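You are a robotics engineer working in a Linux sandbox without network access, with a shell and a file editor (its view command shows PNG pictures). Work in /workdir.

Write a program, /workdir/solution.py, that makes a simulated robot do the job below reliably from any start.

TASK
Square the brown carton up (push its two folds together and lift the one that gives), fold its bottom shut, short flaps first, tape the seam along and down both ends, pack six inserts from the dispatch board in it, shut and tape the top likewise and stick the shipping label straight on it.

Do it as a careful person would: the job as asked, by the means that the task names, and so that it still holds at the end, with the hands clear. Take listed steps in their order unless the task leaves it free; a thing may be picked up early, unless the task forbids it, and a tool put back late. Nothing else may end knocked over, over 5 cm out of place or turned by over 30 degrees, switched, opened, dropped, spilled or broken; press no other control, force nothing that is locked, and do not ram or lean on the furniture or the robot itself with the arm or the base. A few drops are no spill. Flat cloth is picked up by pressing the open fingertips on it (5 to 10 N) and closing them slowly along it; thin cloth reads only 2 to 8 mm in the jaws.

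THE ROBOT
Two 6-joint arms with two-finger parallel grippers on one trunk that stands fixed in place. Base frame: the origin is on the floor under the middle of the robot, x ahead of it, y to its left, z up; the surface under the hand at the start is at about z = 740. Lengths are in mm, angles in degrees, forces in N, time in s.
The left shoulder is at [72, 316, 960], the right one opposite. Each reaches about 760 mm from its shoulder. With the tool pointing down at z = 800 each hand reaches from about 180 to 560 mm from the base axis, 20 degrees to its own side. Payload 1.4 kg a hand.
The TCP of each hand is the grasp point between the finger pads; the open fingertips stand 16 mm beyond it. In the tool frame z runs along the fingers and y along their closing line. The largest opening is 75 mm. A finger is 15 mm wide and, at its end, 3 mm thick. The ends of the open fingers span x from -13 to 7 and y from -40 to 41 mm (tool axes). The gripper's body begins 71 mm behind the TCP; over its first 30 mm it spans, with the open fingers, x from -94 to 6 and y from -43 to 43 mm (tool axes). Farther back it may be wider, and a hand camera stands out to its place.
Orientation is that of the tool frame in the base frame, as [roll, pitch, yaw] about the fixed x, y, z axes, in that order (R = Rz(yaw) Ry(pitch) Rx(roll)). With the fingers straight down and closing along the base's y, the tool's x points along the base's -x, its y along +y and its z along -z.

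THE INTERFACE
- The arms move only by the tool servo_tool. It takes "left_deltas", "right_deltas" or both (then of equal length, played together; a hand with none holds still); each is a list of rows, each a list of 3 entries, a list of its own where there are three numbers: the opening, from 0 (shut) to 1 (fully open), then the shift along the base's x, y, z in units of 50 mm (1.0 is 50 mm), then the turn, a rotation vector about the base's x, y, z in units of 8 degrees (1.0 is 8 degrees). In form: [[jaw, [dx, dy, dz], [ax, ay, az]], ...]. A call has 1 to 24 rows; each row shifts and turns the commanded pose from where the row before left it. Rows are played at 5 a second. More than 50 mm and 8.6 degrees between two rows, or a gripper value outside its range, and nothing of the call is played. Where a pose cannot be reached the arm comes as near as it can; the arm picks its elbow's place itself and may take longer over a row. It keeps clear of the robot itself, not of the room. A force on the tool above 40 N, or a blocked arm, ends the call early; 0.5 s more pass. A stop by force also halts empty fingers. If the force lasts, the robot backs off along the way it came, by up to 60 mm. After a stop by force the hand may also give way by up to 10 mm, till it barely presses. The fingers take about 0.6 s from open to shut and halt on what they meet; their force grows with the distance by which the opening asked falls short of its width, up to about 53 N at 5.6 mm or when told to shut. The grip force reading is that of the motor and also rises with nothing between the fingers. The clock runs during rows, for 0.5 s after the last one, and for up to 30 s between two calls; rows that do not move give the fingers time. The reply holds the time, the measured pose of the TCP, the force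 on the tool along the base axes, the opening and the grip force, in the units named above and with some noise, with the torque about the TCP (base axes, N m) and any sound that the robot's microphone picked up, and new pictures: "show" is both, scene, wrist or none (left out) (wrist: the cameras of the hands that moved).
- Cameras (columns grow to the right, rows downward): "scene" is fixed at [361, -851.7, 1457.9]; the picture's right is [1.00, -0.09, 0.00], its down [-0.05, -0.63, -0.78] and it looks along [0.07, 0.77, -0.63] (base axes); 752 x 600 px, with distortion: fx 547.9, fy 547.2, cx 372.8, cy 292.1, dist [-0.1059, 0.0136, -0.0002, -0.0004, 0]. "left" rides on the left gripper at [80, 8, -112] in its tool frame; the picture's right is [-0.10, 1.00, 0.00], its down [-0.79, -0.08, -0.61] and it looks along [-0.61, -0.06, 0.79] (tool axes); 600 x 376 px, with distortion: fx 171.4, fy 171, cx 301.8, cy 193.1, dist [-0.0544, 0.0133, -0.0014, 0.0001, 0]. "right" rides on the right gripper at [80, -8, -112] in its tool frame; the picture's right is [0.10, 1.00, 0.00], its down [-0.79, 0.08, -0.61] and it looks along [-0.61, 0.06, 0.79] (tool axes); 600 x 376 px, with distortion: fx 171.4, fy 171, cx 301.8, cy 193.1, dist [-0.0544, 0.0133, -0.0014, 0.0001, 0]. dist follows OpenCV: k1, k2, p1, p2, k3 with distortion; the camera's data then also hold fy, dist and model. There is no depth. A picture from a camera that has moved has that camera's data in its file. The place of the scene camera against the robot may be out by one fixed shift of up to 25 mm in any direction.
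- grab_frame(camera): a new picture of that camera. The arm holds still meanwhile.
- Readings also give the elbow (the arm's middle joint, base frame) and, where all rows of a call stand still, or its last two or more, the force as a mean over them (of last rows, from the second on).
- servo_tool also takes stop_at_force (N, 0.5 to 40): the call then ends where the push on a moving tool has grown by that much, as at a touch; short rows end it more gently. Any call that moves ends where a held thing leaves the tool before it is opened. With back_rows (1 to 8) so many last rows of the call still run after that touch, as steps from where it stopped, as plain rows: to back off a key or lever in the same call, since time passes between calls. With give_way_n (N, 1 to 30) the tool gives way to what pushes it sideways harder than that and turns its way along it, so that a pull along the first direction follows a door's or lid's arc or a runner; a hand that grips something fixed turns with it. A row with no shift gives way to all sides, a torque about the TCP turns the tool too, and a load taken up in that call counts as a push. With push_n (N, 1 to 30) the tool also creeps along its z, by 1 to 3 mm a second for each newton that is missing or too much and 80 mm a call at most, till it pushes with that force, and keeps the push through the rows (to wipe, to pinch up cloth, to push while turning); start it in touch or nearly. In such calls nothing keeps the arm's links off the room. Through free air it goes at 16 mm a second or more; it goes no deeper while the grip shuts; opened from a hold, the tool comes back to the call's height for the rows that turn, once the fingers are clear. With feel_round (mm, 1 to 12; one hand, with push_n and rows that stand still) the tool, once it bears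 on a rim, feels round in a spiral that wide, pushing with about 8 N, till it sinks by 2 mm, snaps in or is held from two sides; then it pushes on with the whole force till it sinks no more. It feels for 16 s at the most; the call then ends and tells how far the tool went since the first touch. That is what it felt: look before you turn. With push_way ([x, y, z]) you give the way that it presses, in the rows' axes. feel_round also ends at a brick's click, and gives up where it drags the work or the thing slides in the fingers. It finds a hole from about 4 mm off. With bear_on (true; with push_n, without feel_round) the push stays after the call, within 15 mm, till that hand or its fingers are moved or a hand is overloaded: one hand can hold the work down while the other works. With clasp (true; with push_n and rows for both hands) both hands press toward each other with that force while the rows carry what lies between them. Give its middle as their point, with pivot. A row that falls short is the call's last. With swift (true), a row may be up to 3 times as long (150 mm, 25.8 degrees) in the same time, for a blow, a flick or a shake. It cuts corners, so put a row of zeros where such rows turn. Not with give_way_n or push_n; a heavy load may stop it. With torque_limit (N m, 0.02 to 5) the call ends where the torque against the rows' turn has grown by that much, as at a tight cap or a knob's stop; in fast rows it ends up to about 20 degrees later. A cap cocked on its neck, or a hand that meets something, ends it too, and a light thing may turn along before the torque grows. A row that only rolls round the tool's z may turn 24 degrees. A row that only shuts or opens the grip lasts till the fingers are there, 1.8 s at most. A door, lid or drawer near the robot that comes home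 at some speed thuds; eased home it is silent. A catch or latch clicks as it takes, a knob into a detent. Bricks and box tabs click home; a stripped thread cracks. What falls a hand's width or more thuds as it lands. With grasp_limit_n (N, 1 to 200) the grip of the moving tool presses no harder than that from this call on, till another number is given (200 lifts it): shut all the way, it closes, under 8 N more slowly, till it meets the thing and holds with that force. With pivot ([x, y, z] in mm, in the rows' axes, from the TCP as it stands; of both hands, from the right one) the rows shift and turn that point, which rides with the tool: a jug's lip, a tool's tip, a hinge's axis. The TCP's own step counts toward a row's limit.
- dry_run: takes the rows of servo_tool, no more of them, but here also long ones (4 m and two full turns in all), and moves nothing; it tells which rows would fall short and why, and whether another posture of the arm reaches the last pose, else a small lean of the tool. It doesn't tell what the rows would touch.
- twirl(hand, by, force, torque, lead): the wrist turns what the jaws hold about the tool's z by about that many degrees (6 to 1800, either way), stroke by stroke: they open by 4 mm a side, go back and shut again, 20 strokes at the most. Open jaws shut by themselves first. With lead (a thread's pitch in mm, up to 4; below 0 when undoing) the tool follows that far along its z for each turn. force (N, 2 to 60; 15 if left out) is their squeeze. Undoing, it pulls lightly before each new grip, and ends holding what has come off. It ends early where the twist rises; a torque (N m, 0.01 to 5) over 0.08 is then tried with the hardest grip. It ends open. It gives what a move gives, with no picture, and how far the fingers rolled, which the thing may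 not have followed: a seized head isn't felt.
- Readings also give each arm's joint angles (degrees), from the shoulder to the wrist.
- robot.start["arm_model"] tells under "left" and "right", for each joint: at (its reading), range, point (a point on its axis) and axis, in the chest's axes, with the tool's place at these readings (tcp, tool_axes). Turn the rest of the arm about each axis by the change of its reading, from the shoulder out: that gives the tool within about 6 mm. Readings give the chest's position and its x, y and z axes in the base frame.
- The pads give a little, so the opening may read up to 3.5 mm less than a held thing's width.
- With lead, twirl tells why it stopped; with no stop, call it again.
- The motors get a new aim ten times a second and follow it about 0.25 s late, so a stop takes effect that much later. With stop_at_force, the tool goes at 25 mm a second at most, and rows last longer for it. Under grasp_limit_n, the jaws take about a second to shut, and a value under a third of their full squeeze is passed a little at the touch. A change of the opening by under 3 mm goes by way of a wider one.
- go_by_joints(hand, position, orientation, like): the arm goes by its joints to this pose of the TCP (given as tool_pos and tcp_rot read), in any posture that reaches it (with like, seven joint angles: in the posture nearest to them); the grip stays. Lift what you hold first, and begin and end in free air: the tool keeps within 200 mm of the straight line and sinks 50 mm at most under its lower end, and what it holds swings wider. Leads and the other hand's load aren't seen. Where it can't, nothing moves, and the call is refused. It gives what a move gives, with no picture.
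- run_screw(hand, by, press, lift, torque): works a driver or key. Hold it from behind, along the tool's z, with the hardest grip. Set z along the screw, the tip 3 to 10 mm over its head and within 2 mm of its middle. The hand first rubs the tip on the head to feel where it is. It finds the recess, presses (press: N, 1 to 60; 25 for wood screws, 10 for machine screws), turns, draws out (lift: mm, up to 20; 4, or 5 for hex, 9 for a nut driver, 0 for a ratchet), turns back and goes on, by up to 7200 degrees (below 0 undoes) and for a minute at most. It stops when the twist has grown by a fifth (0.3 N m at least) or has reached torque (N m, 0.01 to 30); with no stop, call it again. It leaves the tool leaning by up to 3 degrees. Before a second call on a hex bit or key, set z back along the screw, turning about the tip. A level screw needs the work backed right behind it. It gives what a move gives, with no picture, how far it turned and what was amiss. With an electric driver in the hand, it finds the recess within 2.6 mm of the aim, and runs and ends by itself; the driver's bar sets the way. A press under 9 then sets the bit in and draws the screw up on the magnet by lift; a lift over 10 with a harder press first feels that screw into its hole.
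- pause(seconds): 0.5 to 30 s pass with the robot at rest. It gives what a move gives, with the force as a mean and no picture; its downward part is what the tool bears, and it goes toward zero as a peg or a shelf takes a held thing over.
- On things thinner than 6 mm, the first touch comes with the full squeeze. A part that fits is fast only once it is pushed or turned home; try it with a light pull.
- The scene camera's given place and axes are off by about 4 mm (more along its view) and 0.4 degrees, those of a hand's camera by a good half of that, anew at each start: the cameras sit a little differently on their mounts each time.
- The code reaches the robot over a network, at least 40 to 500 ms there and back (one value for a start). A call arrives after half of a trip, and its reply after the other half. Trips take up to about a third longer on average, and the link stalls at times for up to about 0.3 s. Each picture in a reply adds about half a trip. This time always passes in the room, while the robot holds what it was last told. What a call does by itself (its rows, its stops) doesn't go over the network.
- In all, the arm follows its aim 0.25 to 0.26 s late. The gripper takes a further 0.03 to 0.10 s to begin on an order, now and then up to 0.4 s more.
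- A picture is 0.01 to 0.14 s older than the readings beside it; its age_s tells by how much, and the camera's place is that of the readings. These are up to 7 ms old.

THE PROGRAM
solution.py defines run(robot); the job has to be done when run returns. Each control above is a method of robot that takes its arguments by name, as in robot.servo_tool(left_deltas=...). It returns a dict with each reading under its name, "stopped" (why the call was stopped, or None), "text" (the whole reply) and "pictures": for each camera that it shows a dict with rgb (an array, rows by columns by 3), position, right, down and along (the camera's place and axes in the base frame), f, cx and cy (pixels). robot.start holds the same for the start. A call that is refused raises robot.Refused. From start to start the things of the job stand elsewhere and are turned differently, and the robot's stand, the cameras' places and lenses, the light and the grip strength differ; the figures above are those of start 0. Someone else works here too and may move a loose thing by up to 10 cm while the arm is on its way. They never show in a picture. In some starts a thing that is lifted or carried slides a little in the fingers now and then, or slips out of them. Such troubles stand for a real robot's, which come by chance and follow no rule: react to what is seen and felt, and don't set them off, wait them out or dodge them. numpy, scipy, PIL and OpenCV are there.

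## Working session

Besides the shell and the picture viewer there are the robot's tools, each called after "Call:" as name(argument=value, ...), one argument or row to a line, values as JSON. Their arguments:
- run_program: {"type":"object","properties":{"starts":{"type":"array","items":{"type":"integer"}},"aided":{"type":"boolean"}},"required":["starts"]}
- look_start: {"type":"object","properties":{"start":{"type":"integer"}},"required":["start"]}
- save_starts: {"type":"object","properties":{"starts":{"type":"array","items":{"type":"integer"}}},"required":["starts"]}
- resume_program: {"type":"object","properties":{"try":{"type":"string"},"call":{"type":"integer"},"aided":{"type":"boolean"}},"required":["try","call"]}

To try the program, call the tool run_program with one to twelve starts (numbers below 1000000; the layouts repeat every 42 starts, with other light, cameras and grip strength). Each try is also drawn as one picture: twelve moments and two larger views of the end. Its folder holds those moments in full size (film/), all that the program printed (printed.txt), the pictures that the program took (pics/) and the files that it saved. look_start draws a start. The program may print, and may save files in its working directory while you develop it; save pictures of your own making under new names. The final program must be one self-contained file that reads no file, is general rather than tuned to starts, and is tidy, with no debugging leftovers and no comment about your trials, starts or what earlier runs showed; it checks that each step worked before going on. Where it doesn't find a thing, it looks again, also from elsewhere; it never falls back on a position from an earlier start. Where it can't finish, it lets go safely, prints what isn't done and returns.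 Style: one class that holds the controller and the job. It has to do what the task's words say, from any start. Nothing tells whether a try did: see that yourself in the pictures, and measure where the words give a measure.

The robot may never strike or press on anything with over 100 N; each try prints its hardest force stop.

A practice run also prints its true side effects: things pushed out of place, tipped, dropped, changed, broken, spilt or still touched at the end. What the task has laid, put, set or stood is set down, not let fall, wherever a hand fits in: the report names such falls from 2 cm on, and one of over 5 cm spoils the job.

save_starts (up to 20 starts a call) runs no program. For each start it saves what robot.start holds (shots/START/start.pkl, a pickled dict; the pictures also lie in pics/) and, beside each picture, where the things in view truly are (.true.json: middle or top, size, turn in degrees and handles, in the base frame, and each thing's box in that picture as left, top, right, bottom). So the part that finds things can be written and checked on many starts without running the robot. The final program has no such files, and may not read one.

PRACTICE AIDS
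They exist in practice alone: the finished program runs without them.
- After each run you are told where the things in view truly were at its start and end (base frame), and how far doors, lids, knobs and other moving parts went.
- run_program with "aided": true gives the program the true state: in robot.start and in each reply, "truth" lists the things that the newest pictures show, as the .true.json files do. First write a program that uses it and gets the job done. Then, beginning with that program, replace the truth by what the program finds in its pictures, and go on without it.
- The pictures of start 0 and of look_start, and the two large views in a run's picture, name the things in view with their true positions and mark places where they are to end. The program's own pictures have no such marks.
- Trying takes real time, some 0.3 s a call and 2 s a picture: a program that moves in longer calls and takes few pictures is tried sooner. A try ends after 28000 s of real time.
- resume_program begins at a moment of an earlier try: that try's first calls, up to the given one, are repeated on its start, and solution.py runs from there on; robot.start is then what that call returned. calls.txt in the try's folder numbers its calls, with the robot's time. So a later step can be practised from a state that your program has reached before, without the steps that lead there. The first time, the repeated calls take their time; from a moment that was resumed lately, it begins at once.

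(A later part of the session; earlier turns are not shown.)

Call:
run_program(
  starts=[85,86,87,88,89,91,92,94,96,101,106,122],
  aided=true,
)

```text
start 85: the program ran to its end; ended at 1804 s after 967 calls; force stops 3, the hardest at 40 N; side effects: none; picture: runs/065_start85/film.png
truly, at the start (base frame, mm): insert middle [629.0, 220.0, 765.0], turned -101.0 degrees; brown carton inside top [466.0, 28.0, 828.0], turned -92.0 degrees; insert middle [445.0, 341.0, 765.0], turned -101.0 degrees; insert middle [645.0, 300.0, 765.0], turned -103.0 degrees; insert middle [529.0, 240.0, 765.0], turned -100.0 degrees; insert middle [429.0, 261.0, 765.0], turned -104.0 degrees; insert middle [545.0, 321.0, 765.0], turned -102.0 degrees; shipping label middle [532.0, -476.0, 823.0], turned -87.0 degrees; dispatch board middle [533.0, 281.0, 744.0], turned -102.0 degrees; brown carton left bottom flap middle [422.0, 65.0, 749.0], turned to 0.0 degrees (shut 90.0, open 0.0); brown carton back bottom flap middle [410.0, -139.0, 752.0], turned to 0.0 degrees (shut 90.0, open 0.0); brown carton front bottom flap middle [417.0, 30.0, 742.0], turned to 0.0 degrees (shut 90.0, open 0.0); brown carton right bottom flap middle [413.0, -175.0, 745.0], turned to -0.0 degrees (shut 90.0, open 0.0); brown carton left wall middle [512.0, 62.0, 749.0], turned to 2.0 degrees (shut 90.0, open 0.0); brown carton back wall middle [504.0, -143.0, 752.0], turned to 178.0 degrees (shut 90.0, open 0.0); brown carton right wall middle [502.0, -178.0, 745.0], turned to 2.0 degrees (shut 90.0, open 0.0)
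truly, at the end (base frame, mm): brown carton middle [522.0, 15.0, 792.0], turned -49.0 degrees; shipping label middle [428.0, -64.0, 845.0], turned 43.0 degrees; taping board middle [486.0, -410.0, 744.0], turned -87.0 degrees; blue tape gun middle [483.0, -341.0, 777.0], turned 5.0 degrees; label feeder middle [561.0, -476.0, 785.0], turned -87.0 degrees; dispatch board middle [533.0, 281.0, 744.0], turned -102.0 degrees; brown carton back wall middle [395.0, -104.0, 792.0], turned to 92.2 degrees (shut 90.0, open 0.0)
truly, parts that move: brown carton left bottom flap turns from 90 (shut) to 0 (open) degrees: 0 at the start, 0 to 162.1 on the way, 89.7 at the end; brown carton back bottom flap turns from 90 (shut) to 0 (open) degrees: 0 at the start, 0 to 90.3 on the way, 90 at the end; brown carton front bottom flap turns from 90 (shut) to 0 (open) degrees: 0 at the start, 0 to 90.3 on the way, 90 at the end; brown carton right bottom flap turns from 90 (shut) to 0 (open) degrees: -0 at the start, -0 to 163.7 on the way, 89.7 at the end; brown carton left wall turns from 90 (shut) to 0 (open) degrees: 2 at the start, 2 to 135 on the way, 87.8 at the end; brown carton back wall turns from 90 (shut) to 0 (open) degrees: 178 at the start, 45 to 178 on the way, 92.2 at the end; brown carton right wall turns from 90 (shut) to 0 (open) degrees: 2 at the start, 2 to 135 on the way, 87.8 at the end; brown carton left top flap turns from 90 (shut) to 0 (open) degrees: 0 at the start, 0 to 131.4 on the way, 89.8 at the end

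start 86: the program ran to its end; ended at 1084 s after 622 calls; force stops 0; side effects: none; picture: runs/065_start86/film.png
truly, at the start (base frame, mm): brown carton middle [338.0, -74.0, 742.0], turned -91.0 degrees; insert middle [540.0, 169.0, 765.0], turned 21.0 degrees; brown carton inside top [294.0, -73.0, 828.0], turned -91.0 degrees; insert middle [464.0, 137.0, 765.0], turned 24.0 degrees; insert middle [424.0, 230.0, 765.0], turned 23.0 degrees; insert middle [383.0, 324.0, 765.0], turned 22.0 degrees; insert middle [499.0, 263.0, 765.0], turned 25.0 degrees; insert middle [459.0, 357.0, 765.0], turned 24.0 degrees; shipping label middle [443.0, -583.0, 823.0], turned -91.0 degrees; brown carton left bottom flap middle [249.0, -37.0, 749.0], turned to 0.0 degrees (shut 90.0, open 0.0); brown carton front bottom flap middle [245.0, -72.0, 742.0], turned to 0.0 degrees (shut 90.0, open 0.0); brown carton left wall middle [339.0, -39.0, 749.0], turned to 2.0 degrees (shut 90.0, open 0.0); dispatch board middle [463.0, 243.0, 744.0], turned 23.0 degrees; brown carton left top flap middle [429.0, -41.0, 749.0], turned to 0.0 degrees (shut 90.0, open 0.0); brown carton front top flap middle [432.0, -76.0, 742.0], turned to 0.0 degrees (shut 90.0, open 0.0); brown carton back bottom flap middle [241.0, -242.0, 752.0], turned to 0.0 degrees (shut 90.0, open 0.0)
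truly, at the end (base frame, mm): brown carton middle [291.0, -93.0, 876.0], turned -61.0 degrees; insert middle [540.0, 169.0, 765.0], turned 21.0 degrees; brown carton inside top [367.0, -51.0, 921.0], turned -61.0 degrees; insert middle [464.0, 137.0, 765.0], turned 24.0 degrees; insert middle [424.0, 230.0, 765.0], turned 23.0 degrees; insert middle [383.0, 324.0, 765.0], turned 22.0 degrees; insert middle [499.0, 263.0, 765.0], turned 25.0 degrees; insert middle [459.0, 357.0, 765.0], turned 24.0 degrees; shipping label middle [443.0, -583.0, 823.0], turned -91.0 degrees; blue tape gun middle [393.0, -437.0, 777.0], turned 0.0 degrees; taping board middle [399.0, -512.0, 744.0], turned -91.0 degrees; label feeder middle [469.0, -583.0, 785.0], turned -91.0 degrees; brown carton right wall middle [426.0, -158.0, 876.0], turned to 89.4 degrees (shut 90.0, open 0.0); dispatch board middle [463.0, 243.0, 744.0], turned 23.0 degrees; brown carton right bottom flap middle [405.0, -120.0, 923.0], turned to 89.8 degrees (shut 90.0, open 0.0); brown carton right top flap middle [426.0, -158.0, 787.0], turned to -0.0 degrees (shut 90.0, open 0.0)
truly, parts that move: brown carton left bottom flap turns from 90 (shut) to 0 (open) degrees: 0 at the start, 0 to 162.9 on the way, 89.8 at the end; brown carton front bottom flap turns from 90 (shut) to 0 (open) degrees: 0 at the start, -3.6 to 90.3 on the way, 89.6 at the end; brown carton left wall turns from 90 (shut) to 0 (open) degrees: 2 at the start, 2 to 135 on the way, 89.4 at the end; brown carton left top flap turns from 90 (shut) to 0 (open) degrees: 0 at the start, 0 to 0 on the way, 0 at the end; brown carton front top flap turns from 90 (shut) to 0 (open) degrees: 0 at the start, -0.4 to 8.1 on the way, -0.4 at the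 end; brown carton back bottom flap turns from 90 (shut) to 0 (open) degrees: 0 at the start, -4 to 90.3 on the way, 90 at the end; brown carton right wall turns from 90 (shut) to 0 (open) degrees: 2 at the start, 2 to 135 on the way, 89.4 at the end; brown carton right bottom flap turns from 90 (shut) to 0 (open) degrees: -0 at the start, -0 to 159 on the way, 89.8 at the end

start 87: the program ran to its end; ended at 1163 s after 561 calls; force stops 0; side effects: none; picture: runs/065_start87/film.png
truly, at the start (base frame, mm): brown carton middle [410.0, 71.0, 742.0], turned -92.0 degrees; insert middle [483.0, 479.0, 765.0], turned 120.0 degrees; brown carton inside top [365.0, 73.0, 828.0], turned -92.0 degrees; insert middle [354.0, 301.0, 765.0], turned 121.0 degrees; insert middle [526.0, 410.0, 765.0], turned 123.0 degrees; insert middle [440.0, 356.0, 765.0], turned 122.0 degrees; insert middle [310.0, 370.0, 765.0], turned 123.0 degrees; insert middle [396.0, 425.0, 765.0], turned 124.0 degrees; shipping label middle [470.0, -433.0, 823.0], turned -91.0 degrees; brown carton front bottom flap middle [316.0, 75.0, 742.0], turned to 0.0 degrees (shut 90.0, open 0.0); brown carton left bottom flap middle [321.0, 110.0, 749.0], turned to 0.0 degrees (shut 90.0, open 0.0); brown carton back bottom flap middle [309.0, -95.0, 752.0], turned to 0.0 degrees (shut 90.0, open 0.0); brown carton left wall middle [411.0, 106.0, 749.0], turned to 2.0 degrees (shut 90.0, open 0.0); brown carton back wall middle [403.0, -99.0, 752.0], turned to 178.0 degrees (shut 90.0, open 0.0); dispatch board middle [422.0, 392.0, 744.0], turned 122.0 degrees; brown carton front top flap middle [504.0, 67.0, 742.0], turned to 0.0 degrees (shut 90.0, open 0.0)
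truly, at the end (base frame, mm): brown carton middle [490.0, 115.0, 876.0], turned -17.0 degrees; insert middle [483.0, 479.0, 765.0], turned 120.0 degrees; insert middle [354.0, 301.0, 765.0], turned 121.0 degrees; insert middle [526.0, 410.0, 765.0], turned 123.0 degrees; insert middle [440.0, 356.0, 765.0], turned 122.0 degrees; insert middle [310.0, 370.0, 765.0], turned 123.0 degrees; insert middle [396.0, 425.0, 765.0], turned 124.0 degrees; shipping label middle [470.0, -433.0, 823.0], turned -91.0 degrees; label feeder middle [496.0, -433.0, 785.0], turned -91.0 degrees; brown carton left wall middle [401.0, 232.0, 880.0], turned to 88.1 degrees (shut 90.0, open 0.0); taping board middle [427.0, -362.0, 744.0], turned -91.0 degrees; dispatch board middle [422.0, 392.0, 744.0], turned 122.0 degrees; brown carton left bottom flap middle [441.0, 217.0, 927.0], turned to 89.9 degrees (shut 90.0, open 0.0); blue tape gun middle [431.0, -293.0, 777.0], turned 1.0 degrees; brown carton back bottom flap middle [534.0, 243.0, 959.0], turned to 53.0 degrees (shut 90.0, open 0.0); brown carton left top flap middle [402.0, 236.0, 791.0], turned to 0.9 degrees (shut 90.0, open 0.0)
truly, parts that move: brown carton front bottom flap turns from 90 (shut) to 0 (open) degrees: 0 at the start, -9.9 to 12.8 on the way, -6.3 at the end; brown carton left bottom flap turns from 90 (shut) to 0 (open) degrees: 0 at the start, 0 to 161.4 on the way, 89.9 at the end; brown carton back bottom flap turns from 90 (shut) to 0 (open) degrees: 0 at the start, -2.4 to 90.3 on the way, 53 at the end; brown carton left wall turns from 90 (shut) to 0 (open) degrees: 2 at the start, 2 to 135 on the way, 88.1 at the end; brown carton back wall turns from 90 (shut) to 0 (open) degrees: 178 at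 the start, 45 to 178 on the way, 91.9 at the end; brown carton front top flap turns from 90 (shut) to 0 (open) degrees: 0 at the start, -2.5 to 3.9 on the way, 1.1 at the end; brown carton left top flap turns from 90 (shut) to 0 (open) degrees: 0 at the start, 0 to 3.3 on the way, 0.9 at the end; brown carton back top flap turns from 90 (shut) to 0 (open) degrees: 0 at the start, 0 to 17.5 on the way, 5.6 at the end

start 88: the program ran to its end; ended at 884 s after 376 calls; force stops 0; side effects: none; picture: runs/065_start88/film.png
truly, at the start (base frame, mm): brown carton middle [520.0, 72.0, 742.0], turned -93.0 degrees; insert middle [514.0, 499.0, 765.0], turned -137.0 degrees; brown carton inside top [476.0, 75.0, 828.0], turned -93.0 degrees; insert middle [582.0, 423.0, 765.0], turned -138.0 degrees; insert middle [589.0, 292.0, 765.0], turned -137.0 degrees; insert middle [521.0, 368.0, 765.0], turned -136.0 degrees; insert middle [650.0, 347.0, 765.0], turned -139.0 degrees; insert middle [453.0, 444.0, 765.0], turned -140.0 degrees; shipping label middle [599.0, -429.0, 823.0], turned -88.0 degrees; brown carton back bottom flap middle [418.0, -93.0, 752.0], turned to 0.0 degrees (shut 90.0, open 0.0); brown carton right bottom flap middle [420.0, -128.0, 745.0], turned to -0.0 degrees (shut 90.0, open 0.0); brown carton front bottom flap middle [426.0, 77.0, 742.0], turned to 0.0 degrees (shut 90.0, open 0.0); brown carton left bottom flap middle [432.0, 112.0, 749.0], turned to 0.0 degrees (shut 90.0, open 0.0); brown carton back wall middle [512.0, -97.0, 752.0], turned to 178.0 degrees (shut 90.0, open 0.0); brown carton left wall middle [522.0, 107.0, 749.0], turned to 2.0 degrees (shut 90.0, open 0.0); brown carton back top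 flap middle [605.0, -102.0, 752.0], turned to 0.0 degrees (shut 90.0, open 0.0)
truly, at the end (base frame, mm): brown carton middle [584.0, -25.0, 876.0], turned -89.0 degrees; insert middle [511.0, 512.0, 765.0], turned -132.0 degrees; brown carton inside top [671.0, -23.0, 921.0], turned -89.0 degrees; insert middle [585.0, 443.0, 765.0], turned -133.0 degrees; insert middle [616.0, 335.0, 765.0], turned -115.0 degrees; insert middle [530.0, 383.0, 765.0], turned -131.0 degrees; insert middle [660.0, 373.0, 765.0], turned -134.0 degrees; insert middle [455.0, 452.0, 765.0], turned -135.0 degrees; shipping label middle [599.0, -429.0, 823.0], turned -88.0 degrees; taping board middle [551.0, -361.0, 744.0], turned -88.0 degrees; dispatch board middle [555.0, 416.0, 744.0], turned -133.0 degrees; label feeder middle [625.0, -428.0, 785.0], turned -88.0 degrees; blue tape gun middle [552.0, -292.0, 777.0], turned 4.0 degrees
truly, parts that move: brown carton back bottom flap turns from 90 (shut) to 0 (open) degrees: 0 at the start, 0 to 90.3 on the way, 52.3 at the end; brown carton right bottom flap turns from 90 (shut) to 0 (open) degrees: -0 at the start, -0 to 165.7 on the way, 89.5 at the end; brown carton front bottom flap turns from 90 (shut) to 0 (open) degrees: 0 at the start, -36.9 to 11 on the way, -26.2 at the end; brown carton left bottom flap turns from 90 (shut) to 0 (open) degrees: 0 at the start, 0 to 160 on the way, 87.3 at the end; brown carton back wall turns from 90 (shut) to 0 (open) degrees: 178 at the start, 45 to 178 on the way, 91.4 at the end; brown carton left wall turns from 90 (shut) to 0 (open) degrees: 2 at the start, 2 to 135 on the way, 87.7 at the end; brown carton back top flap turns from 90 (shut) to 0 (open) degrees: 0 at the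 start, 0 to 9.5 on the way, 6.8 at the end; brown carton left top flap turns from 90 (shut) to 0 (open) degrees: 0 at the start, 0 to 1.4 on the way, 1.3 at the end

start 89: the program ran to its end; ended at 483 s after 229 calls; force stops 1, the hardest at 40 N; side effects: none; picture: runs/065_start89/film.png
truly, at the start (base frame, mm): brown carton middle [487.0, 123.0, 742.0], turned -85.0 degrees; insert middle [503.0, 356.0, 765.0], turned 31.0 degrees; brown carton inside top [442.0, 119.0, 828.0], turned -85.0 degrees; insert middle [575.0, 397.0, 765.0], turned 28.0 degrees; insert middle [452.0, 444.0, 765.0], turned 30.0 degrees; insert middle [401.0, 532.0, 765.0], turned 29.0 degrees; insert middle [473.0, 573.0, 765.0], turned 31.0 degrees; insert middle [524.0, 485.0, 765.0], turned 32.0 degrees; shipping label middle [497.0, -390.0, 823.0], turned -80.0 degrees; brown carton back bottom flap middle [407.0, -54.0, 752.0], turned to 0.0 degrees (shut 90.0, open 0.0); brown carton front bottom flap middle [393.0, 115.0, 742.0], turned to 0.0 degrees (shut 90.0, open 0.0); brown carton left bottom flap middle [394.0, 150.0, 749.0], turned to 0.0 degrees (shut 90.0, open 0.0); dispatch board middle [490.0, 461.0, 744.0], turned 30.0 degrees; brown carton back wall middle [501.0, -46.0, 752.0], turned to 178.0 degrees (shut 90.0, open 0.0); brown carton left wall middle [484.0, 158.0, 749.0], turned to 2.0 degrees (shut 90.0, open 0.0); blue tape gun middle [432.0, -260.0, 777.0], turned 12.0 degrees
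truly, at the end (base frame, mm): brown carton middle [407.0, 133.0, 742.0], turned -86.0 degrees; insert middle [503.0, 356.0, 765.0], turned 31.0 degrees; brown carton inside top [362.0, 130.0, 828.0], turned -86.0 degrees; insert middle [575.0, 397.0, 765.0], turned 28.0 degrees; insert middle [452.0, 444.0, 765.0], turned 30.0 degrees; insert middle [401.0, 532.0, 765.0], turned 29.0 degrees; insert middle [473.0, 573.0, 765.0], turned 31.0 degrees; insert middle [524.0, 485.0, 765.0], turned 32.0 degrees; shipping label middle [497.0, -390.0, 823.0], turned -80.0 degrees; dispatch board middle [490.0, 461.0, 744.0], turned 30.0 degrees; label feeder middle [523.0, -385.0, 785.0], turned -80.0 degrees; taping board middle [441.0, -329.0, 744.0], turned -80.0 degrees; blue tape gun middle [432.0, -260.0, 777.0], turned 12.0 degrees; brown carton left bottom flap middle [315.0, 162.0, 749.0], turned to 0.1 degrees (shut 90.0, open 0.0); brown carton left wall middle [405.0, 168.0, 749.0], turned to 2.0 degrees (shut 90.0, open 0.0); brown carton left top flap middle [494.0, 174.0, 749.0], turned to 0.0 degrees (shut 90.0, open 0.0)
truly, parts that move: brown carton back bottom flap turns from 90 (shut) to 0 (open) degrees: 0 at the start, 0 to 0.3 on the way, 0.3 at the end; brown carton front bottom flap turns from 90 (shut) to 0 (open) degrees: 0 at the start, 0 to 0.2 on the way, 0.1 at the end; brown carton left bottom flap turns from 90 (shut) to 0 (open) degrees: 0 at the start, 0 to 0.1 on the way, 0.1 at the end; brown carton back wall turns from 90 (shut) to 0 (open) degrees: 178 at the start, 168.3 to 178 on the way, 178 at the end; brown carton left wall turns from 90 (shut) to 0 (open) degrees: 2 at the start, 2 to 11.7 on the way, 2 at the end; brown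 carton left top flap turns from 90 (shut) to 0 (open) degrees: 0 at the start, -0.1 to 0 on the way, 0 at the end; brown carton back top flap turns from 90 (shut) to 0 (open) degrees: 0 at the start, -1.2 to 0.2 on the way, -1.2 at the end; brown carton front top flap turns from 90 (shut) to 0 (open) degrees: 0 at the start, 0 to 0.4 on the way, 0.3 at the end

start 91: the program ran to its end; ended at 1147 s after 604 calls; force stops 0; side effects: none; picture: runs/065_start91/film.png
truly, at the start (base frame, mm): brown carton middle [395.0, 50.0, 742.0], turned -86.0 degrees; insert middle [501.0, 255.0, 765.0], turned 172.0 degrees; brown carton inside top [351.0, 47.0, 828.0], turned -86.0 degrees; insert middle [513.0, 356.0, 765.0], turned 173.0 degrees; insert middle [432.0, 366.0, 765.0], turned 175.0 degrees; insert middle [444.0, 467.0, 765.0], turned 171.0 degrees; insert middle [419.0, 265.0, 765.0], turned 174.0 degrees; insert middle [525.0, 457.0, 765.0], turned 174.0 degrees; shipping label middle [471.0, -482.0, 823.0], turned -96.0 degrees; brown carton left bottom flap middle [303.0, 79.0, 749.0], turned to 0.0 degrees (shut 90.0, open 0.0); brown carton front bottom flap middle [302.0, 43.0, 742.0], turned to 0.0 degrees (shut 90.0, open 0.0); brown carton left wall middle [393.0, 85.0, 749.0], turned to 2.0 degrees (shut 90.0, open 0.0); brown carton back bottom flap middle [313.0, -126.0, 752.0], turned to 0.0 degrees (shut 90.0, open 0.0); brown carton right bottom flap middle [319.0, -161.0, 745.0], turned to -0.0 degrees (shut 90.0, open 0.0); brown carton back wall middle [407.0, -120.0, 752.0], turned to 178.0 degrees (shut 90.0, open 0.0); dispatch board middle [473.0, 365.0, 744.0], turned 173.0 degrees
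truly, at the end (base frame, mm): brown carton middle [164.0, 188.0, 870.0], turned -89.0 degrees; insert middle [501.0, 255.0, 765.0], turned 172.0 degrees; brown carton inside top [249.0, 190.0, 918.0], turned -89.0 degrees; insert middle [513.0, 356.0, 765.0], turned 173.0 degrees; insert middle [432.0, 366.0, 765.0], turned 175.0 degrees; insert middle [444.0, 467.0, 765.0], turned 171.0 degrees; insert middle [419.0, 265.0, 765.0], turned 174.0 degrees; insert middle [525.0, 457.0, 765.0], turned 174.0 degrees; shipping label middle [471.0, -482.0, 823.0], turned -96.0 degrees; brown carton left bottom flap middle [249.0, 272.0, 920.0], turned to 89.7 degrees (shut 90.0, open 0.0); brown carton left top flap middle [252.0, 314.0, 783.0], turned to 0.6 degrees (shut 90.0, open 0.0); brown carton back bottom flap middle [292.0, 197.0, 926.0], turned to 89.9 degrees (shut 90.0, open 0.0); brown carton back wall middle [337.0, 198.0, 876.0], turned to 87.9 degrees (shut 90.0, open 0.0); brown carton front bottom flap middle [205.0, 189.0, 923.0], turned to 89.7 degrees (shut 90.0, open 0.0); label feeder middle [497.0, -484.0, 785.0], turned -96.0 degrees; taping board middle [434.0, -407.0, 744.0], turned -96.0 degrees
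truly, parts that move: brown carton left bottom flap turns from 90 (shut) to 0 (open) degrees: 0 at the start, 0 to 162.6 on the way, 89.7 at the end; brown carton front bottom flap turns from 90 (shut) to 0 (open) degrees: 0 at the start, -0.5 to 90.3 on the way, 89.7 at the end; brown carton left wall turns from 90 (shut) to 0 (open) degrees: 2 at the start, 2 to 135 on the way, 87.7 at the end; brown carton back bottom flap turns from 90 (shut) to 0 (open) degrees: 0 at the start, 0 to 90.3 on the way, 89.9 at the end; brown carton right bottom flap turns from 90 (shut) to 0 (open) degrees: -0 at the start, -0 to 162.4 on the way, 89.7 at the end; brown carton back wall turns from 90 (shut) to 0 (open) degrees: 178 at the start, 45 to 178 on the way, 87.9 at the end; brown carton left top flap turns from 90 (shut) to 0 (open) degrees: 0 at the start, 0 to 0.6 on the way, 0.6 at the end; brown carton right wall turns from 90 (shut) to 0 (open) degrees: 2 at the start, 2 to 135 on the way, 92.1 at the end

start 92: the program ran to its end; ended at 801 s after 442 calls; force stops 0; side effects: none; picture: runs/065_start92/film.png
truly, at the start (base frame, mm): insert middle [559.0, 299.0, 765.0], turned -105.0 degrees; brown carton inside top [468.0, 74.0, 828.0], turned -115.0 degrees; insert middle [484.0, 406.0, 765.0], turned -106.0 degrees; insert middle [363.0, 356.0, 765.0], turned -108.0 degrees; insert middle [461.0, 327.0, 765.0], turned -104.0 degrees; insert middle [386.0, 435.0, 765.0], turned -105.0 degrees; insert middle [582.0, 378.0, 765.0], turned -107.0 degrees; shipping label middle [588.0, -490.0, 823.0], turned -75.0 degrees; brown carton back bottom flap middle [350.0, -58.0, 752.0], turned to 0.0 degrees (shut 90.0, open 0.0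); brown carton right bottom flap middle [338.0, -92.0, 745.0], turned to -0.0 degrees (shut 90.0, open 0.0); brown carton back wall middle [435.0, -99.0, 752.0], turned to 178.0 degrees (shut 90.0, open 0.0); brown carton right wall middle [420.0, -131.0, 745.0], turned to 2.0 degrees (shut 90.0, open 0.0); brown carton front bottom flap middle [423.0, 95.0, 742.0], turned to 0.0 degrees (shut 90.0, open 0.0); brown carton left bottom flap middle [442.0, 125.0, 749.0], turned to 0.0 degrees (shut 90.0, open 0.0); brown carton back top flap middle [519.0, -139.0, 752.0], turned to 0.0 degrees (shut 90.0, open 0.0); brown carton right top flap middle [501.0, -169.0, 745.0], turned to -0.0 degrees (shut 90.0, open 0.0)
truly, at the end (base frame, mm): brown carton middle [243.0, 59.0, 876.0], turned -56.0 degrees; insert middle [559.0, 299.0, 765.0], turned -105.0 degrees; brown carton inside top [315.0, 107.0, 921.0], turned -56.0 degrees; insert middle [484.0, 406.0, 765.0], turned -106.0 degrees; insert middle [363.0, 356.0, 765.0], turned -108.0 degrees; insert middle [461.0, 327.0, 765.0], turned -104.0 degrees; insert middle [386.0, 435.0, 765.0], turned -105.0 degrees; insert middle [582.0, 378.0, 765.0], turned -107.0 degrees; shipping label middle [588.0, -490.0, 823.0], turned -75.0 degrees; brown carton left bottom flap middle [272.0, 169.0, 923.0], turned to 90.0 degrees (shut 90.0, open 0.0); dispatch board middle [469.0, 368.0, 744.0], turned -106.0 degrees; taping board middle [526.0, -434.0, 744.0], turned -75.0 degrees; brown carton back wall middle [391.0, 150.0, 876.0], turned to 92.3 degrees (shut 90.0, open 0.0); brown carton back bottom flap middle [355.0, 126.0, 927.0], turned to 90.3 degrees (shut 90.0, open 0.0); label feeder middle [613.0, -483.0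, 785.0], turned -75.0 degrees; brown carton front bottom flap middle [279.0, 83.0, 928.0], turned to 89.4 degrees (shut 90.0, open 0.0)
truly, parts that move: brown carton back bottom flap turns from 90 (shut) to 0 (open) degrees: 0 at the start, -3.2 to 90.3 on the way, 90.3 at the end; brown carton right bottom flap turns from 90 (shut) to 0 (open) degrees: -0 at the start, -0 to 162.1 on the way, 90 at the end; brown carton back wall turns from 90 (shut) to 0 (open) degrees: 178 at the start, 45 to 178 on the way, 92.3 at the end; brown carton right wall turns from 90 (shut) to 0 (open) degrees: 2 at the start, 2 to 135 on the way, 87.7 at the end; brown carton front bottom flap turns from 90 (shut) to 0 (open) degrees: 0 at the start, -2.8 to 90.3 on the way, 89.4 at the end; brown carton left bottom flap turns from 90 (shut) to 0 (open) degrees: 0 at the start, 0 to 160.4 on the way, 90 at the end; brown carton back top flap turns from 90 (shut) to 0 (open) degrees: 0 at the start, -0.3 to 4.2 on the way, -0.2 at the end; brown carton right top flap turns from 90 (shut) to 0 (open) degrees: -0 at the start, -0 to -0 on the way, -0 at the end

start 94: the program ran to its end; ended at 463 s after 211 calls; force stops 1, the hardest at 40 N; side effects: none; picture: runs/065_start94/film.png
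truly, at the start (base frame, mm): insert middle [446.0, 392.0, 765.0], turned -101.0 degrees; brown carton inside top [509.0, 166.0, 828.0], turned -113.0 degrees; insert middle [460.0, 473.0, 765.0], turned -98.0 degrees; insert middle [547.0, 375.0, 765.0], turned -97.0 degrees; insert middle [648.0, 358.0, 765.0], turned -98.0 degrees; insert middle [661.0, 439.0, 765.0], turned -100.0 degrees; insert middle [560.0, 456.0, 765.0], turned -99.0 degrees; shipping label middle [590.0, -385.0, 823.0], turned -90.0 degrees; brown carton back bottom flap middle [398.0, 28.0, 752.0], turned to 0.0 degrees (shut 90.0, open 0.0); brown carton right bottom flap middle [388.0, -6.0, 745.0], turned to -0.0 degrees (shut 90.0, open 0.0); brown carton back wall middle [485.0, -8.0, 752.0], turned to 178.0 degrees (shut 90.0, open 0.0); brown carton right wall middle [471.0, -41.0, 745.0], turned to 2.0 degrees (shut 90.0, open 0.0); brown carton front bottom flap middle [463.0, 185.0, 742.0], turned to 0.0 degrees (shut 90.0, open 0.0); brown carton left bottom flap middle [480.0, 215.0, 749.0], turned to 0.0 degrees (shut 90.0, open 0.0); brown carton right top flap middle [554.0, -75.0, 745.0], turned to -0.0 degrees (shut 90.0, open 0.0); brown carton back top flap middle [571.0, -44.0, 752.0], turned to 0.0 degrees (shut 90.0, open 0.0)
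truly, at the end (base frame, mm): brown carton middle [479.0, 150.0, 742.0], turned -90.0 degrees; insert middle [446.0, 392.0, 765.0], turned -101.0 degrees; brown carton inside top [435.0, 150.0, 828.0], turned -90.0 degrees; insert middle [460.0, 473.0, 765.0], turned -98.0 degrees; insert middle [547.0, 375.0, 765.0], turned -97.0 degrees; insert middle [648.0, 358.0, 765.0], turned -98.0 degrees; insert middle [661.0, 439.0, 765.0], turned -100.0 degrees; insert middle [560.0, 456.0, 765.0], turned -99.0 degrees; shipping label middle [590.0, -385.0, 823.0], turned -90.0 degrees; dispatch board middle [550.0, 416.0, 744.0], turned -99.0 degrees; taping board middle [545.0, -315.0, 744.0], turned -90.0 degrees; label feeder middle [616.0, -385.0, 785.0], turned -90.0 degrees; brown carton left bottom flap middle [389.0, 185.0, 749.0], turned to 0.1 degrees (shut 90.0, open 0.0); blue tape gun middle [549.0, -246.0, 777.0], turned 2.0 degrees; brown carton left wall middle [479.0, 185.0, 749.0], turned to 2.0 degrees (shut 90.0, open 0.0); brown carton front bottom flap middle [386.0, 150.0, 742.0], turned to 0.1 degrees (shut 90.0, open 0.0)
truly, parts that move: brown carton back bottom flap turns from 90 (shut) to 0 (open) degrees: 0 at the start, 0 to 0.3 on the way, 0.3 at the end; brown carton right bottom flap turns from 90 (shut) to 0 (open) degrees: -0 at the start, -0 to 0.1 on the way, -0 at the end; brown carton back wall turns from 90 (shut) to 0 (open) degrees: 178 at the start, 169.8 to 178 on the way, 178 at the end; brown carton right wall turns from 90 (shut) to 0 (open) degrees: 2 at the start, 2 to 10.2 on the way, 2 at the end; brown carton front bottom flap turns from 90 (shut) to 0 (open) degrees: 0 at the start, 0 to 0.2 on the way, 0.1 at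 the end; brown carton left bottom flap turns from 90 (shut) to 0 (open) degrees: 0 at the start, 0 to 0.1 on the way, 0.1 at the end; brown carton right top flap turns from 90 (shut) to 0 (open) degrees: -0 at the start, -0.1 to -0 on the way, -0.1 at the end; brown carton back top flap turns from 90 (shut) to 0 (open) degrees: 0 at the start, 0 to 0.2 on the way, 0.2 at the end

start 96: the program ran to its end; ended at 1025 s after 536 calls; force stops 0; side effects: pk carton left is still touched; picture: runs/065_start96/film.png
truly, at the start (base frame, mm): brown carton middle [385.0, -15.0, 742.0], turned -90.0 degrees; insert middle [409.0, 187.0, 765.0], turned -150.0 degrees; brown carton inside top [340.0, -15.0, 828.0], turned -90.0 degrees; insert middle [383.0, 406.0, 765.0], turned -150.0 degrees; insert middle [481.0, 227.0, 765.0], turned -152.0 degrees; insert middle [432.0, 316.0, 765.0], turned -151.0 degrees; insert middle [311.0, 366.0, 765.0], turned -153.0 degrees; insert middle [360.0, 277.0, 765.0], turned -149.0 degrees; shipping label middle [440.0, -535.0, 823.0], turned -90.0 degrees; brown carton left bottom flap middle [295.0, 20.0, 749.0], turned to 0.0 degrees (shut 90.0, open 0.0); brown carton front bottom flap middle [291.0, -15.0, 742.0], turned to 0.0 degrees (shut 90.0, open 0.0); dispatch board middle [394.0, 300.0, 744.0], turned -151.0 degrees; brown carton left wall middle [385.0, 20.0, 749.0], turned to 2.0 degrees (shut 90.0, open 0.0); brown carton back bottom flap middle [291.0, -185.0, 752.0], turned to 0.0 degrees (shut 90.0, open 0.0); brown carton left top flap middle [475.0, 20.0, 749.0], turned to 0.0 degrees (shut 90.0, open 0.0); brown carton back wall middle [385.0, -185.0, 752.0], turned to 178.0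 degrees (shut 90.0, open 0.0)
truly, at the end (base frame, mm): brown carton middle [258.0, -33.0, 876.0], turned -36.0 degrees; brown carton inside top [309.0, 37.0, 921.0], turned -36.0 degrees; insert middle [383.0, 406.0, 765.0], turned -150.0 degrees; insert middle [481.0, 227.0, 765.0], turned -152.0 degrees; insert middle [432.0, 316.0, 765.0], turned -151.0 degrees; insert middle [311.0, 366.0, 765.0], turned -153.0 degrees; insert middle [360.0, 277.0, 765.0], turned -149.0 degrees; shipping label middle [440.0, -535.0, 823.0], turned -90.0 degrees; taping board middle [395.0, -465.0, 744.0], turned -90.0 degrees; label feeder middle [466.0, -535.0, 785.0], turned -90.0 degrees; dispatch board middle [394.0, 300.0, 744.0], turned -151.0 degrees; brown carton back wall middle [365.0, 104.0, 876.0], turned to 92.2 degrees (shut 90.0, open 0.0); brown carton left wall middle [213.0, 107.0, 876.0], turned to 87.8 degrees (shut 90.0, open 0.0); brown carton left bottom flap middle [247.0, 80.0, 923.0], turned to 89.7 degrees (shut 90.0, open 0.0); brown carton back bottom flap middle [340.0, 69.0, 928.0], turned to 89.3 degrees (shut 90.0, open 0.0)
truly, parts that move: brown carton left bottom flap turns from 90 (shut) to 0 (open) degrees: 0 at the start, 0 to 153.7 on the way, 89.7 at the end; brown carton front bottom flap turns from 90 (shut) to 0 (open) degrees: 0 at the start, -0.8 to 90.3 on the way, 89.2 at the end; brown carton left wall turns from 90 (shut) to 0 (open) degrees: 2 at the start, 2 to 135 on the way, 87.8 at the end; brown carton back bottom flap turns from 90 (shut) to 0 (open) degrees: 0 at the start, 0 to 90.3 on the way, 89.3 at the end; brown carton left top flap turns from 90 (shut) to 0 (open) degrees: 0 at the start, 0 to 0.8 on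 the way, 0.7 at the end; brown carton back wall turns from 90 (shut) to 0 (open) degrees: 178 at the start, 45 to 178 on the way, 92.2 at the end; brown carton right bottom flap turns from 90 (shut) to 0 (open) degrees: -0 at the start, -0 to 161.3 on the way, 89.7 at the end; brown carton right wall turns from 90 (shut) to 0 (open) degrees: 2 at the start, 2 to 135 on the way, 87.8 at the end

start 101: the program ran to its end; ended at 1385 s after 663 calls; force stops 0; side effects: none; picture: runs/065_start101/film.png
truly, at the start (base frame, mm): brown carton middle [490.0, -23.0, 742.0], turned -92.0 degrees; insert middle [531.0, 415.0, 765.0], turned -34.0 degrees; brown carton inside top [445.0, -21.0, 828.0], turned -92.0 degrees; insert middle [489.0, 199.0, 765.0], turned -35.0 degrees; insert middle [600.0, 370.0, 765.0], turned -32.0 degrees; insert middle [545.0, 284.0, 765.0], turned -31.0 degrees; insert middle [420.0, 243.0, 765.0], turned -32.0 degrees; insert middle [476.0, 329.0, 765.0], turned -33.0 degrees; shipping label middle [538.0, -526.0, 823.0], turned -94.0 degrees; brown carton front bottom flap middle [396.0, -19.0, 742.0], turned to 0.0 degrees (shut 90.0, open 0.0); brown carton left bottom flap middle [401.0, 16.0, 749.0], turned to 0.0 degrees (shut 90.0, open 0.0); brown carton back bottom flap middle [390.0, -189.0, 752.0], turned to 0.0 degrees (shut 90.0, open 0.0); brown carton right bottom flap middle [392.0, -224.0, 745.0], turned to -0.0 degrees (shut 90.0, open 0.0); brown carton left wall middle [491.0, 12.0, 749.0], turned to 2.0 degrees (shut 90.0, open 0.0); brown carton back wall middle [484.0, -192.0, 752.0], turned to 178.0 degrees (shut 90.0, open 0.0); brown carton right wall middle [482.0, -228.0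, 745.0], turned to 2.0 degrees (shut 90.0, open 0.0)
truly, at the end (base frame, mm): brown carton middle [348.0, -73.0, 876.0], turned -56.0 degrees; insert middle [531.0, 415.0, 765.0], turned -34.0 degrees; brown carton inside top [420.0, -24.0, 921.0], turned -56.0 degrees; insert middle [600.0, 371.0, 765.0], turned -32.0 degrees; insert middle [545.0, 285.0, 765.0], turned -31.0 degrees; insert middle [420.0, 244.0, 765.0], turned -32.0 degrees; insert middle [476.0, 330.0, 765.0], turned -33.0 degrees; shipping label middle [538.0, -526.0, 823.0], turned -94.0 degrees; blue tape gun middle [491.0, -384.0, 777.0], turned -2.0 degrees; taping board middle [498.0, -453.0, 744.0], turned -94.0 degrees; label feeder middle [564.0, -528.0, 785.0], turned -94.0 degrees; dispatch board middle [508.0, 304.0, 744.0], turned -33.0 degrees; brown carton right wall middle [490.0, -127.0, 876.0], turned to 87.7 degrees (shut 90.0, open 0.0); brown carton right bottom flap middle [467.0, -90.0, 921.0], turned to 92.6 degrees (shut 90.0, open 0.0); brown carton left wall middle [353.0, 74.0, 876.0], turned to 87.7 degrees (shut 90.0, open 0.0); brown carton front bottom flap middle [384.0, -48.0, 927.0], turned to 89.5 degrees (shut 90.0, open 0.0)
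truly, parts that move: brown carton front bottom flap turns from 90 (shut) to 0 (open) degrees: 0 at the start, -0.9 to 90.4 on the way, 89.5 at the end; brown carton left bottom flap turns from 90 (shut) to 0 (open) degrees: 0 at the start, 0 to 165.7 on the way, 92.9 at the end; brown carton back bottom flap turns from 90 (shut) to 0 (open) degrees: 0 at the start, 0 to 90.5 on the way, 90.3 at the end; brown carton right bottom flap turns from 90 (shut) to 0 (open) degrees: -0 at the start, -0 to 165.6 on the way, 92.6 at the end; brown carton left wall turns from 90 (shut) to 0 (open) degrees: 2 at the start, 2 to 135 on the way, 87.7 at the end; brown carton back wall turns from 90 (shut) to 0 (open) degrees: 178 at the start, 45 to 178 on the way, 92.3 at the end; brown carton right wall turns from 90 (shut) to 0 (open) degrees: 2 at the start, 2 to 135 on the way, 87.7 at the end; brown carton front top flap turns from 90 (shut) to 0 (open) degrees: 0 at the start, -2.2 to 3.4 on the way, -0.7 at the end

start 106: the program ran to its end; ended at 985 s after 442 calls; force stops 1, the hardest at 40 N; side effects: none; picture: runs/065_start106/film.png
truly, at the start (base frame, mm): brown carton middle [424.0, 150.0, 742.0], turned -84.0 degrees; insert middle [512.0, 379.0, 765.0], turned 90.0 degrees; brown carton inside top [379.0, 145.0, 828.0], turned -84.0 degrees; insert middle [308.0, 384.0, 765.0], turned 88.0 degrees; insert middle [513.0, 461.0, 765.0], turned 87.0 degrees; insert middle [411.0, 464.0, 765.0], turned 91.0 degrees; insert middle [410.0, 382.0, 765.0], turned 89.0 degrees; insert middle [309.0, 466.0, 765.0], turned 90.0 degrees; shipping label middle [505.0, -377.0, 823.0], turned -91.0 degrees; brown carton back bottom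 flap middle [347.0, -29.0, 752.0], turned to 0.0 degrees (shut 90.0, open 0.0); brown carton front bottom flap middle [330.0, 140.0, 742.0], turned to 0.0 degrees (shut 90.0, open 0.0); brown carton left bottom flap middle [331.0, 176.0, 749.0], turned to 0.0 degrees (shut 90.0, open 0.0); brown carton back wall middle [440.0, -19.0, 752.0], turned to 178.0 degrees (shut 90.0, open 0.0); brown carton left wall middle [420.0, 185.0, 749.0], turned to 2.0 degrees (shut 90.0, open 0.0); brown carton back top flap middle [534.0, -10.0, 752.0], turned to 0.0 degrees (shut 90.0, open 0.0); brown carton front top flap middle [517.0, 159.0, 742.0], turned to 0.0 degrees (shut 90.0, open 0.0)
truly, at the end (base frame, mm): brown carton middle [462.0, 166.0, 742.0], turned -82.0 degrees; insert middle [512.0, 379.0, 765.0], turned 90.0 degrees; brown carton inside top [418.0, 159.0, 828.0], turned -82.0 degrees; insert middle [308.0, 384.0, 765.0], turned 88.0 degrees; insert middle [513.0, 461.0, 765.0], turned 87.0 degrees; insert middle [411.0, 464.0, 765.0], turned 91.0 degrees; insert middle [410.0, 382.0, 765.0], turned 89.0 degrees; insert middle [309.0, 466.0, 765.0], turned 90.0 degrees; shipping label middle [505.0, -377.0, 823.0], turned -91.0 degrees; dispatch board middle [414.0, 423.0, 744.0], turned 89.0 degrees; label feeder middle [531.0, -377.0, 785.0], turned -91.0 degrees; taping board middle [461.0, -306.0, 744.0], turned -91.0 degrees; blue tape gun middle [465.0, -237.0, 777.0], turned 1.0 degrees; brown carton left bottom flap middle [368.0, 188.0, 749.0], turned to 0.1 degrees (shut 90.0, open 0.0); brown carton left wall middle [457.0, 201.0, 749.0], turned to 2.5 degrees (shut 90.0, open 0.0); brown carton front bottom flap middle [370.0, 152.0, 742.0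], turned to 0.3 degrees (shut 90.0, open 0.0)
truly, parts that move: brown carton back bottom flap turns from 90 (shut) to 0 (open) degrees: 0 at the start, -1.2 to 0 on the way, -0.3 at the end; brown carton front bottom flap turns from 90 (shut) to 0 (open) degrees: 0 at the start, 0 to 0.3 on the way, 0.3 at the end; brown carton left bottom flap turns from 90 (shut) to 0 (open) degrees: 0 at the start, 0 to 0.2 on the way, 0.1 at the end; brown carton back wall turns from 90 (shut) to 0 (open) degrees: 178 at the start, 146.9 to 178 on the way, 177.5 at the end; brown carton left wall turns from 90 (shut) to 0 (open) degrees: 2 at the start, 2 to 33.1 on the way, 2.5 at the end; brown carton back top flap turns from 90 (shut) to 0 (open) degrees: 0 at the start, 0 to 0.3 on the way, 0.3 at the end; brown carton front top flap turns from 90 (shut) to 0 (open) degrees: 0 at the start, 0 to 0.3 on the way, 0.3 at the end; brown carton left top flap turns from 90 (shut) to 0 (open) degrees: 0 at the start, 0 to 0.1 on the way, 0.1 at the end

start 122: the program ran to its end; ended at 2048 s after 908 calls; force stops 17, the hardest at 49 N; side effects: none; picture: runs/065_start122/film.png
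truly, at the start (base frame, mm): brown carton middle [385.0, -69.0, 742.0], turned -76.0 degrees; insert middle [487.0, 152.0, 765.0], turned -94.0 degrees; brown carton inside top [342.0, -80.0, 828.0], turned -76.0 degrees; insert middle [290.0, 250.0, 765.0], turned -94.0 degrees; insert middle [494.0, 233.0, 765.0], turned -96.0 degrees; insert middle [284.0, 169.0, 765.0], turned -97.0 degrees; insert middle [385.0, 160.0, 765.0], turned -93.0 degrees; insert middle [392.0, 242.0, 765.0], turned -95.0 degrees; shipping label middle [387.0, -583.0, 823.0], turned -86.0 degrees; brown carton left bottom flap middle [289.0, -57.0, 749.0], turned to 0.0 degrees (shut 90.0, open 0.0); brown carton front bottom flap middle [294.0, -92.0, 742.0], turned to 0.0 degrees (shut 90.0, open 0.0); brown carton left wall middle [376.0, -35.0, 749.0], turned to 2.0 degrees (shut 90.0, open 0.0); brown carton back bottom flap middle [336.0, -257.0, 752.0], turned to 0.0 degrees (shut 90.0, open 0.0); brown carton back wall middle [427.0, -234.0, 752.0], turned to 178.0 degrees (shut 90.0, open 0.0); brown carton left top flap middle [463.0, -13.0, 749.0], turned to 0.0 degrees (shut 90.0, open 0.0); brown carton front top flap middle [476.0, -46.0, 742.0], turned to 0.0 degrees (shut 90.0, open 0.0)
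truly, at the end (base frame, mm): brown carton middle [520.0, -49.0, 792.0], turned -91.0 degrees; insert middle [403.0, 31.0, 764.0], turned -1.0 degrees; insert middle [468.0, 28.0, 764.0], turned -2.0 degrees; insert middle [470.0, -57.0, 762.0], turned 179.0 degrees; insert middle [405.0, -55.0, 762.0], turned 179.0 degrees; shipping label middle [387.0, -583.0, 823.0], turned -86.0 degrees; blue tape gun middle [323.0, -447.0, 777.0], turned 5.0 degrees; taping board middle [337.0, -517.0, 744.0], turned -86.0 degrees; label feeder middle [413.0, -582.0, 785.0], turned -86.0 degrees; brown carton right top flap middle [431.0, -172.0, 882.0], turned to 1.5 degrees (shut 90.0, open 0.0); dispatch board middle [385.0, 201.0, 744.0], turned -95.0 degrees; brown carton right wall middle [431.0, -173.0, 792.0], turned to 87.7 degrees (shut 90.0, open 0.0); brown carton left top flap middle [434.0, 70.0, 882.0], turned to 1.5 degrees (shut 90.0, open 0.0); brown carton back top flap middle [349.0, -53.0, 886.0], turned to 3.9 degrees (shut 90.0, open 0.0)
truly, parts that move: brown carton left bottom flap turns from 90 (shut) to 0 (open) degrees: 0 at the start, 0 to 157.8 on the way, 89.7 at the end; brown carton front bottom flap turns from 90 (shut) to 0 (open) degrees: 0 at the start, 0 to 90.3 on the way, 90 at the end; brown carton left wall turns from 90 (shut) to 0 (open) degrees: 2 at the start, 2 to 135 on the way, 87.7 at the end; brown carton back bottom flap turns from 90 (shut) to 0 (open) degrees: 0 at the start, 0 to 90.3 on the way, 89.9 at the end; brown carton back wall turns from 90 (shut) to 0 (open) degrees: 178 at the start, 45 to 178 on the way, 92.3 at the end; brown carton left top flap turns from 90 (shut) to 0 (open) degrees: 0 at the start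, 0 to 2.3 on the way, 1.5 at the end; brown carton front top flap turns from 90 (shut) to 0 (open) degrees: 0 at the start, -1.1 to 5.9 on the way, 0.7 at the end; brown carton right wall turns from 90 (shut) to 0 (open) degrees: 2 at the start, 2 to 135 on the way, 87.7 at the end
```

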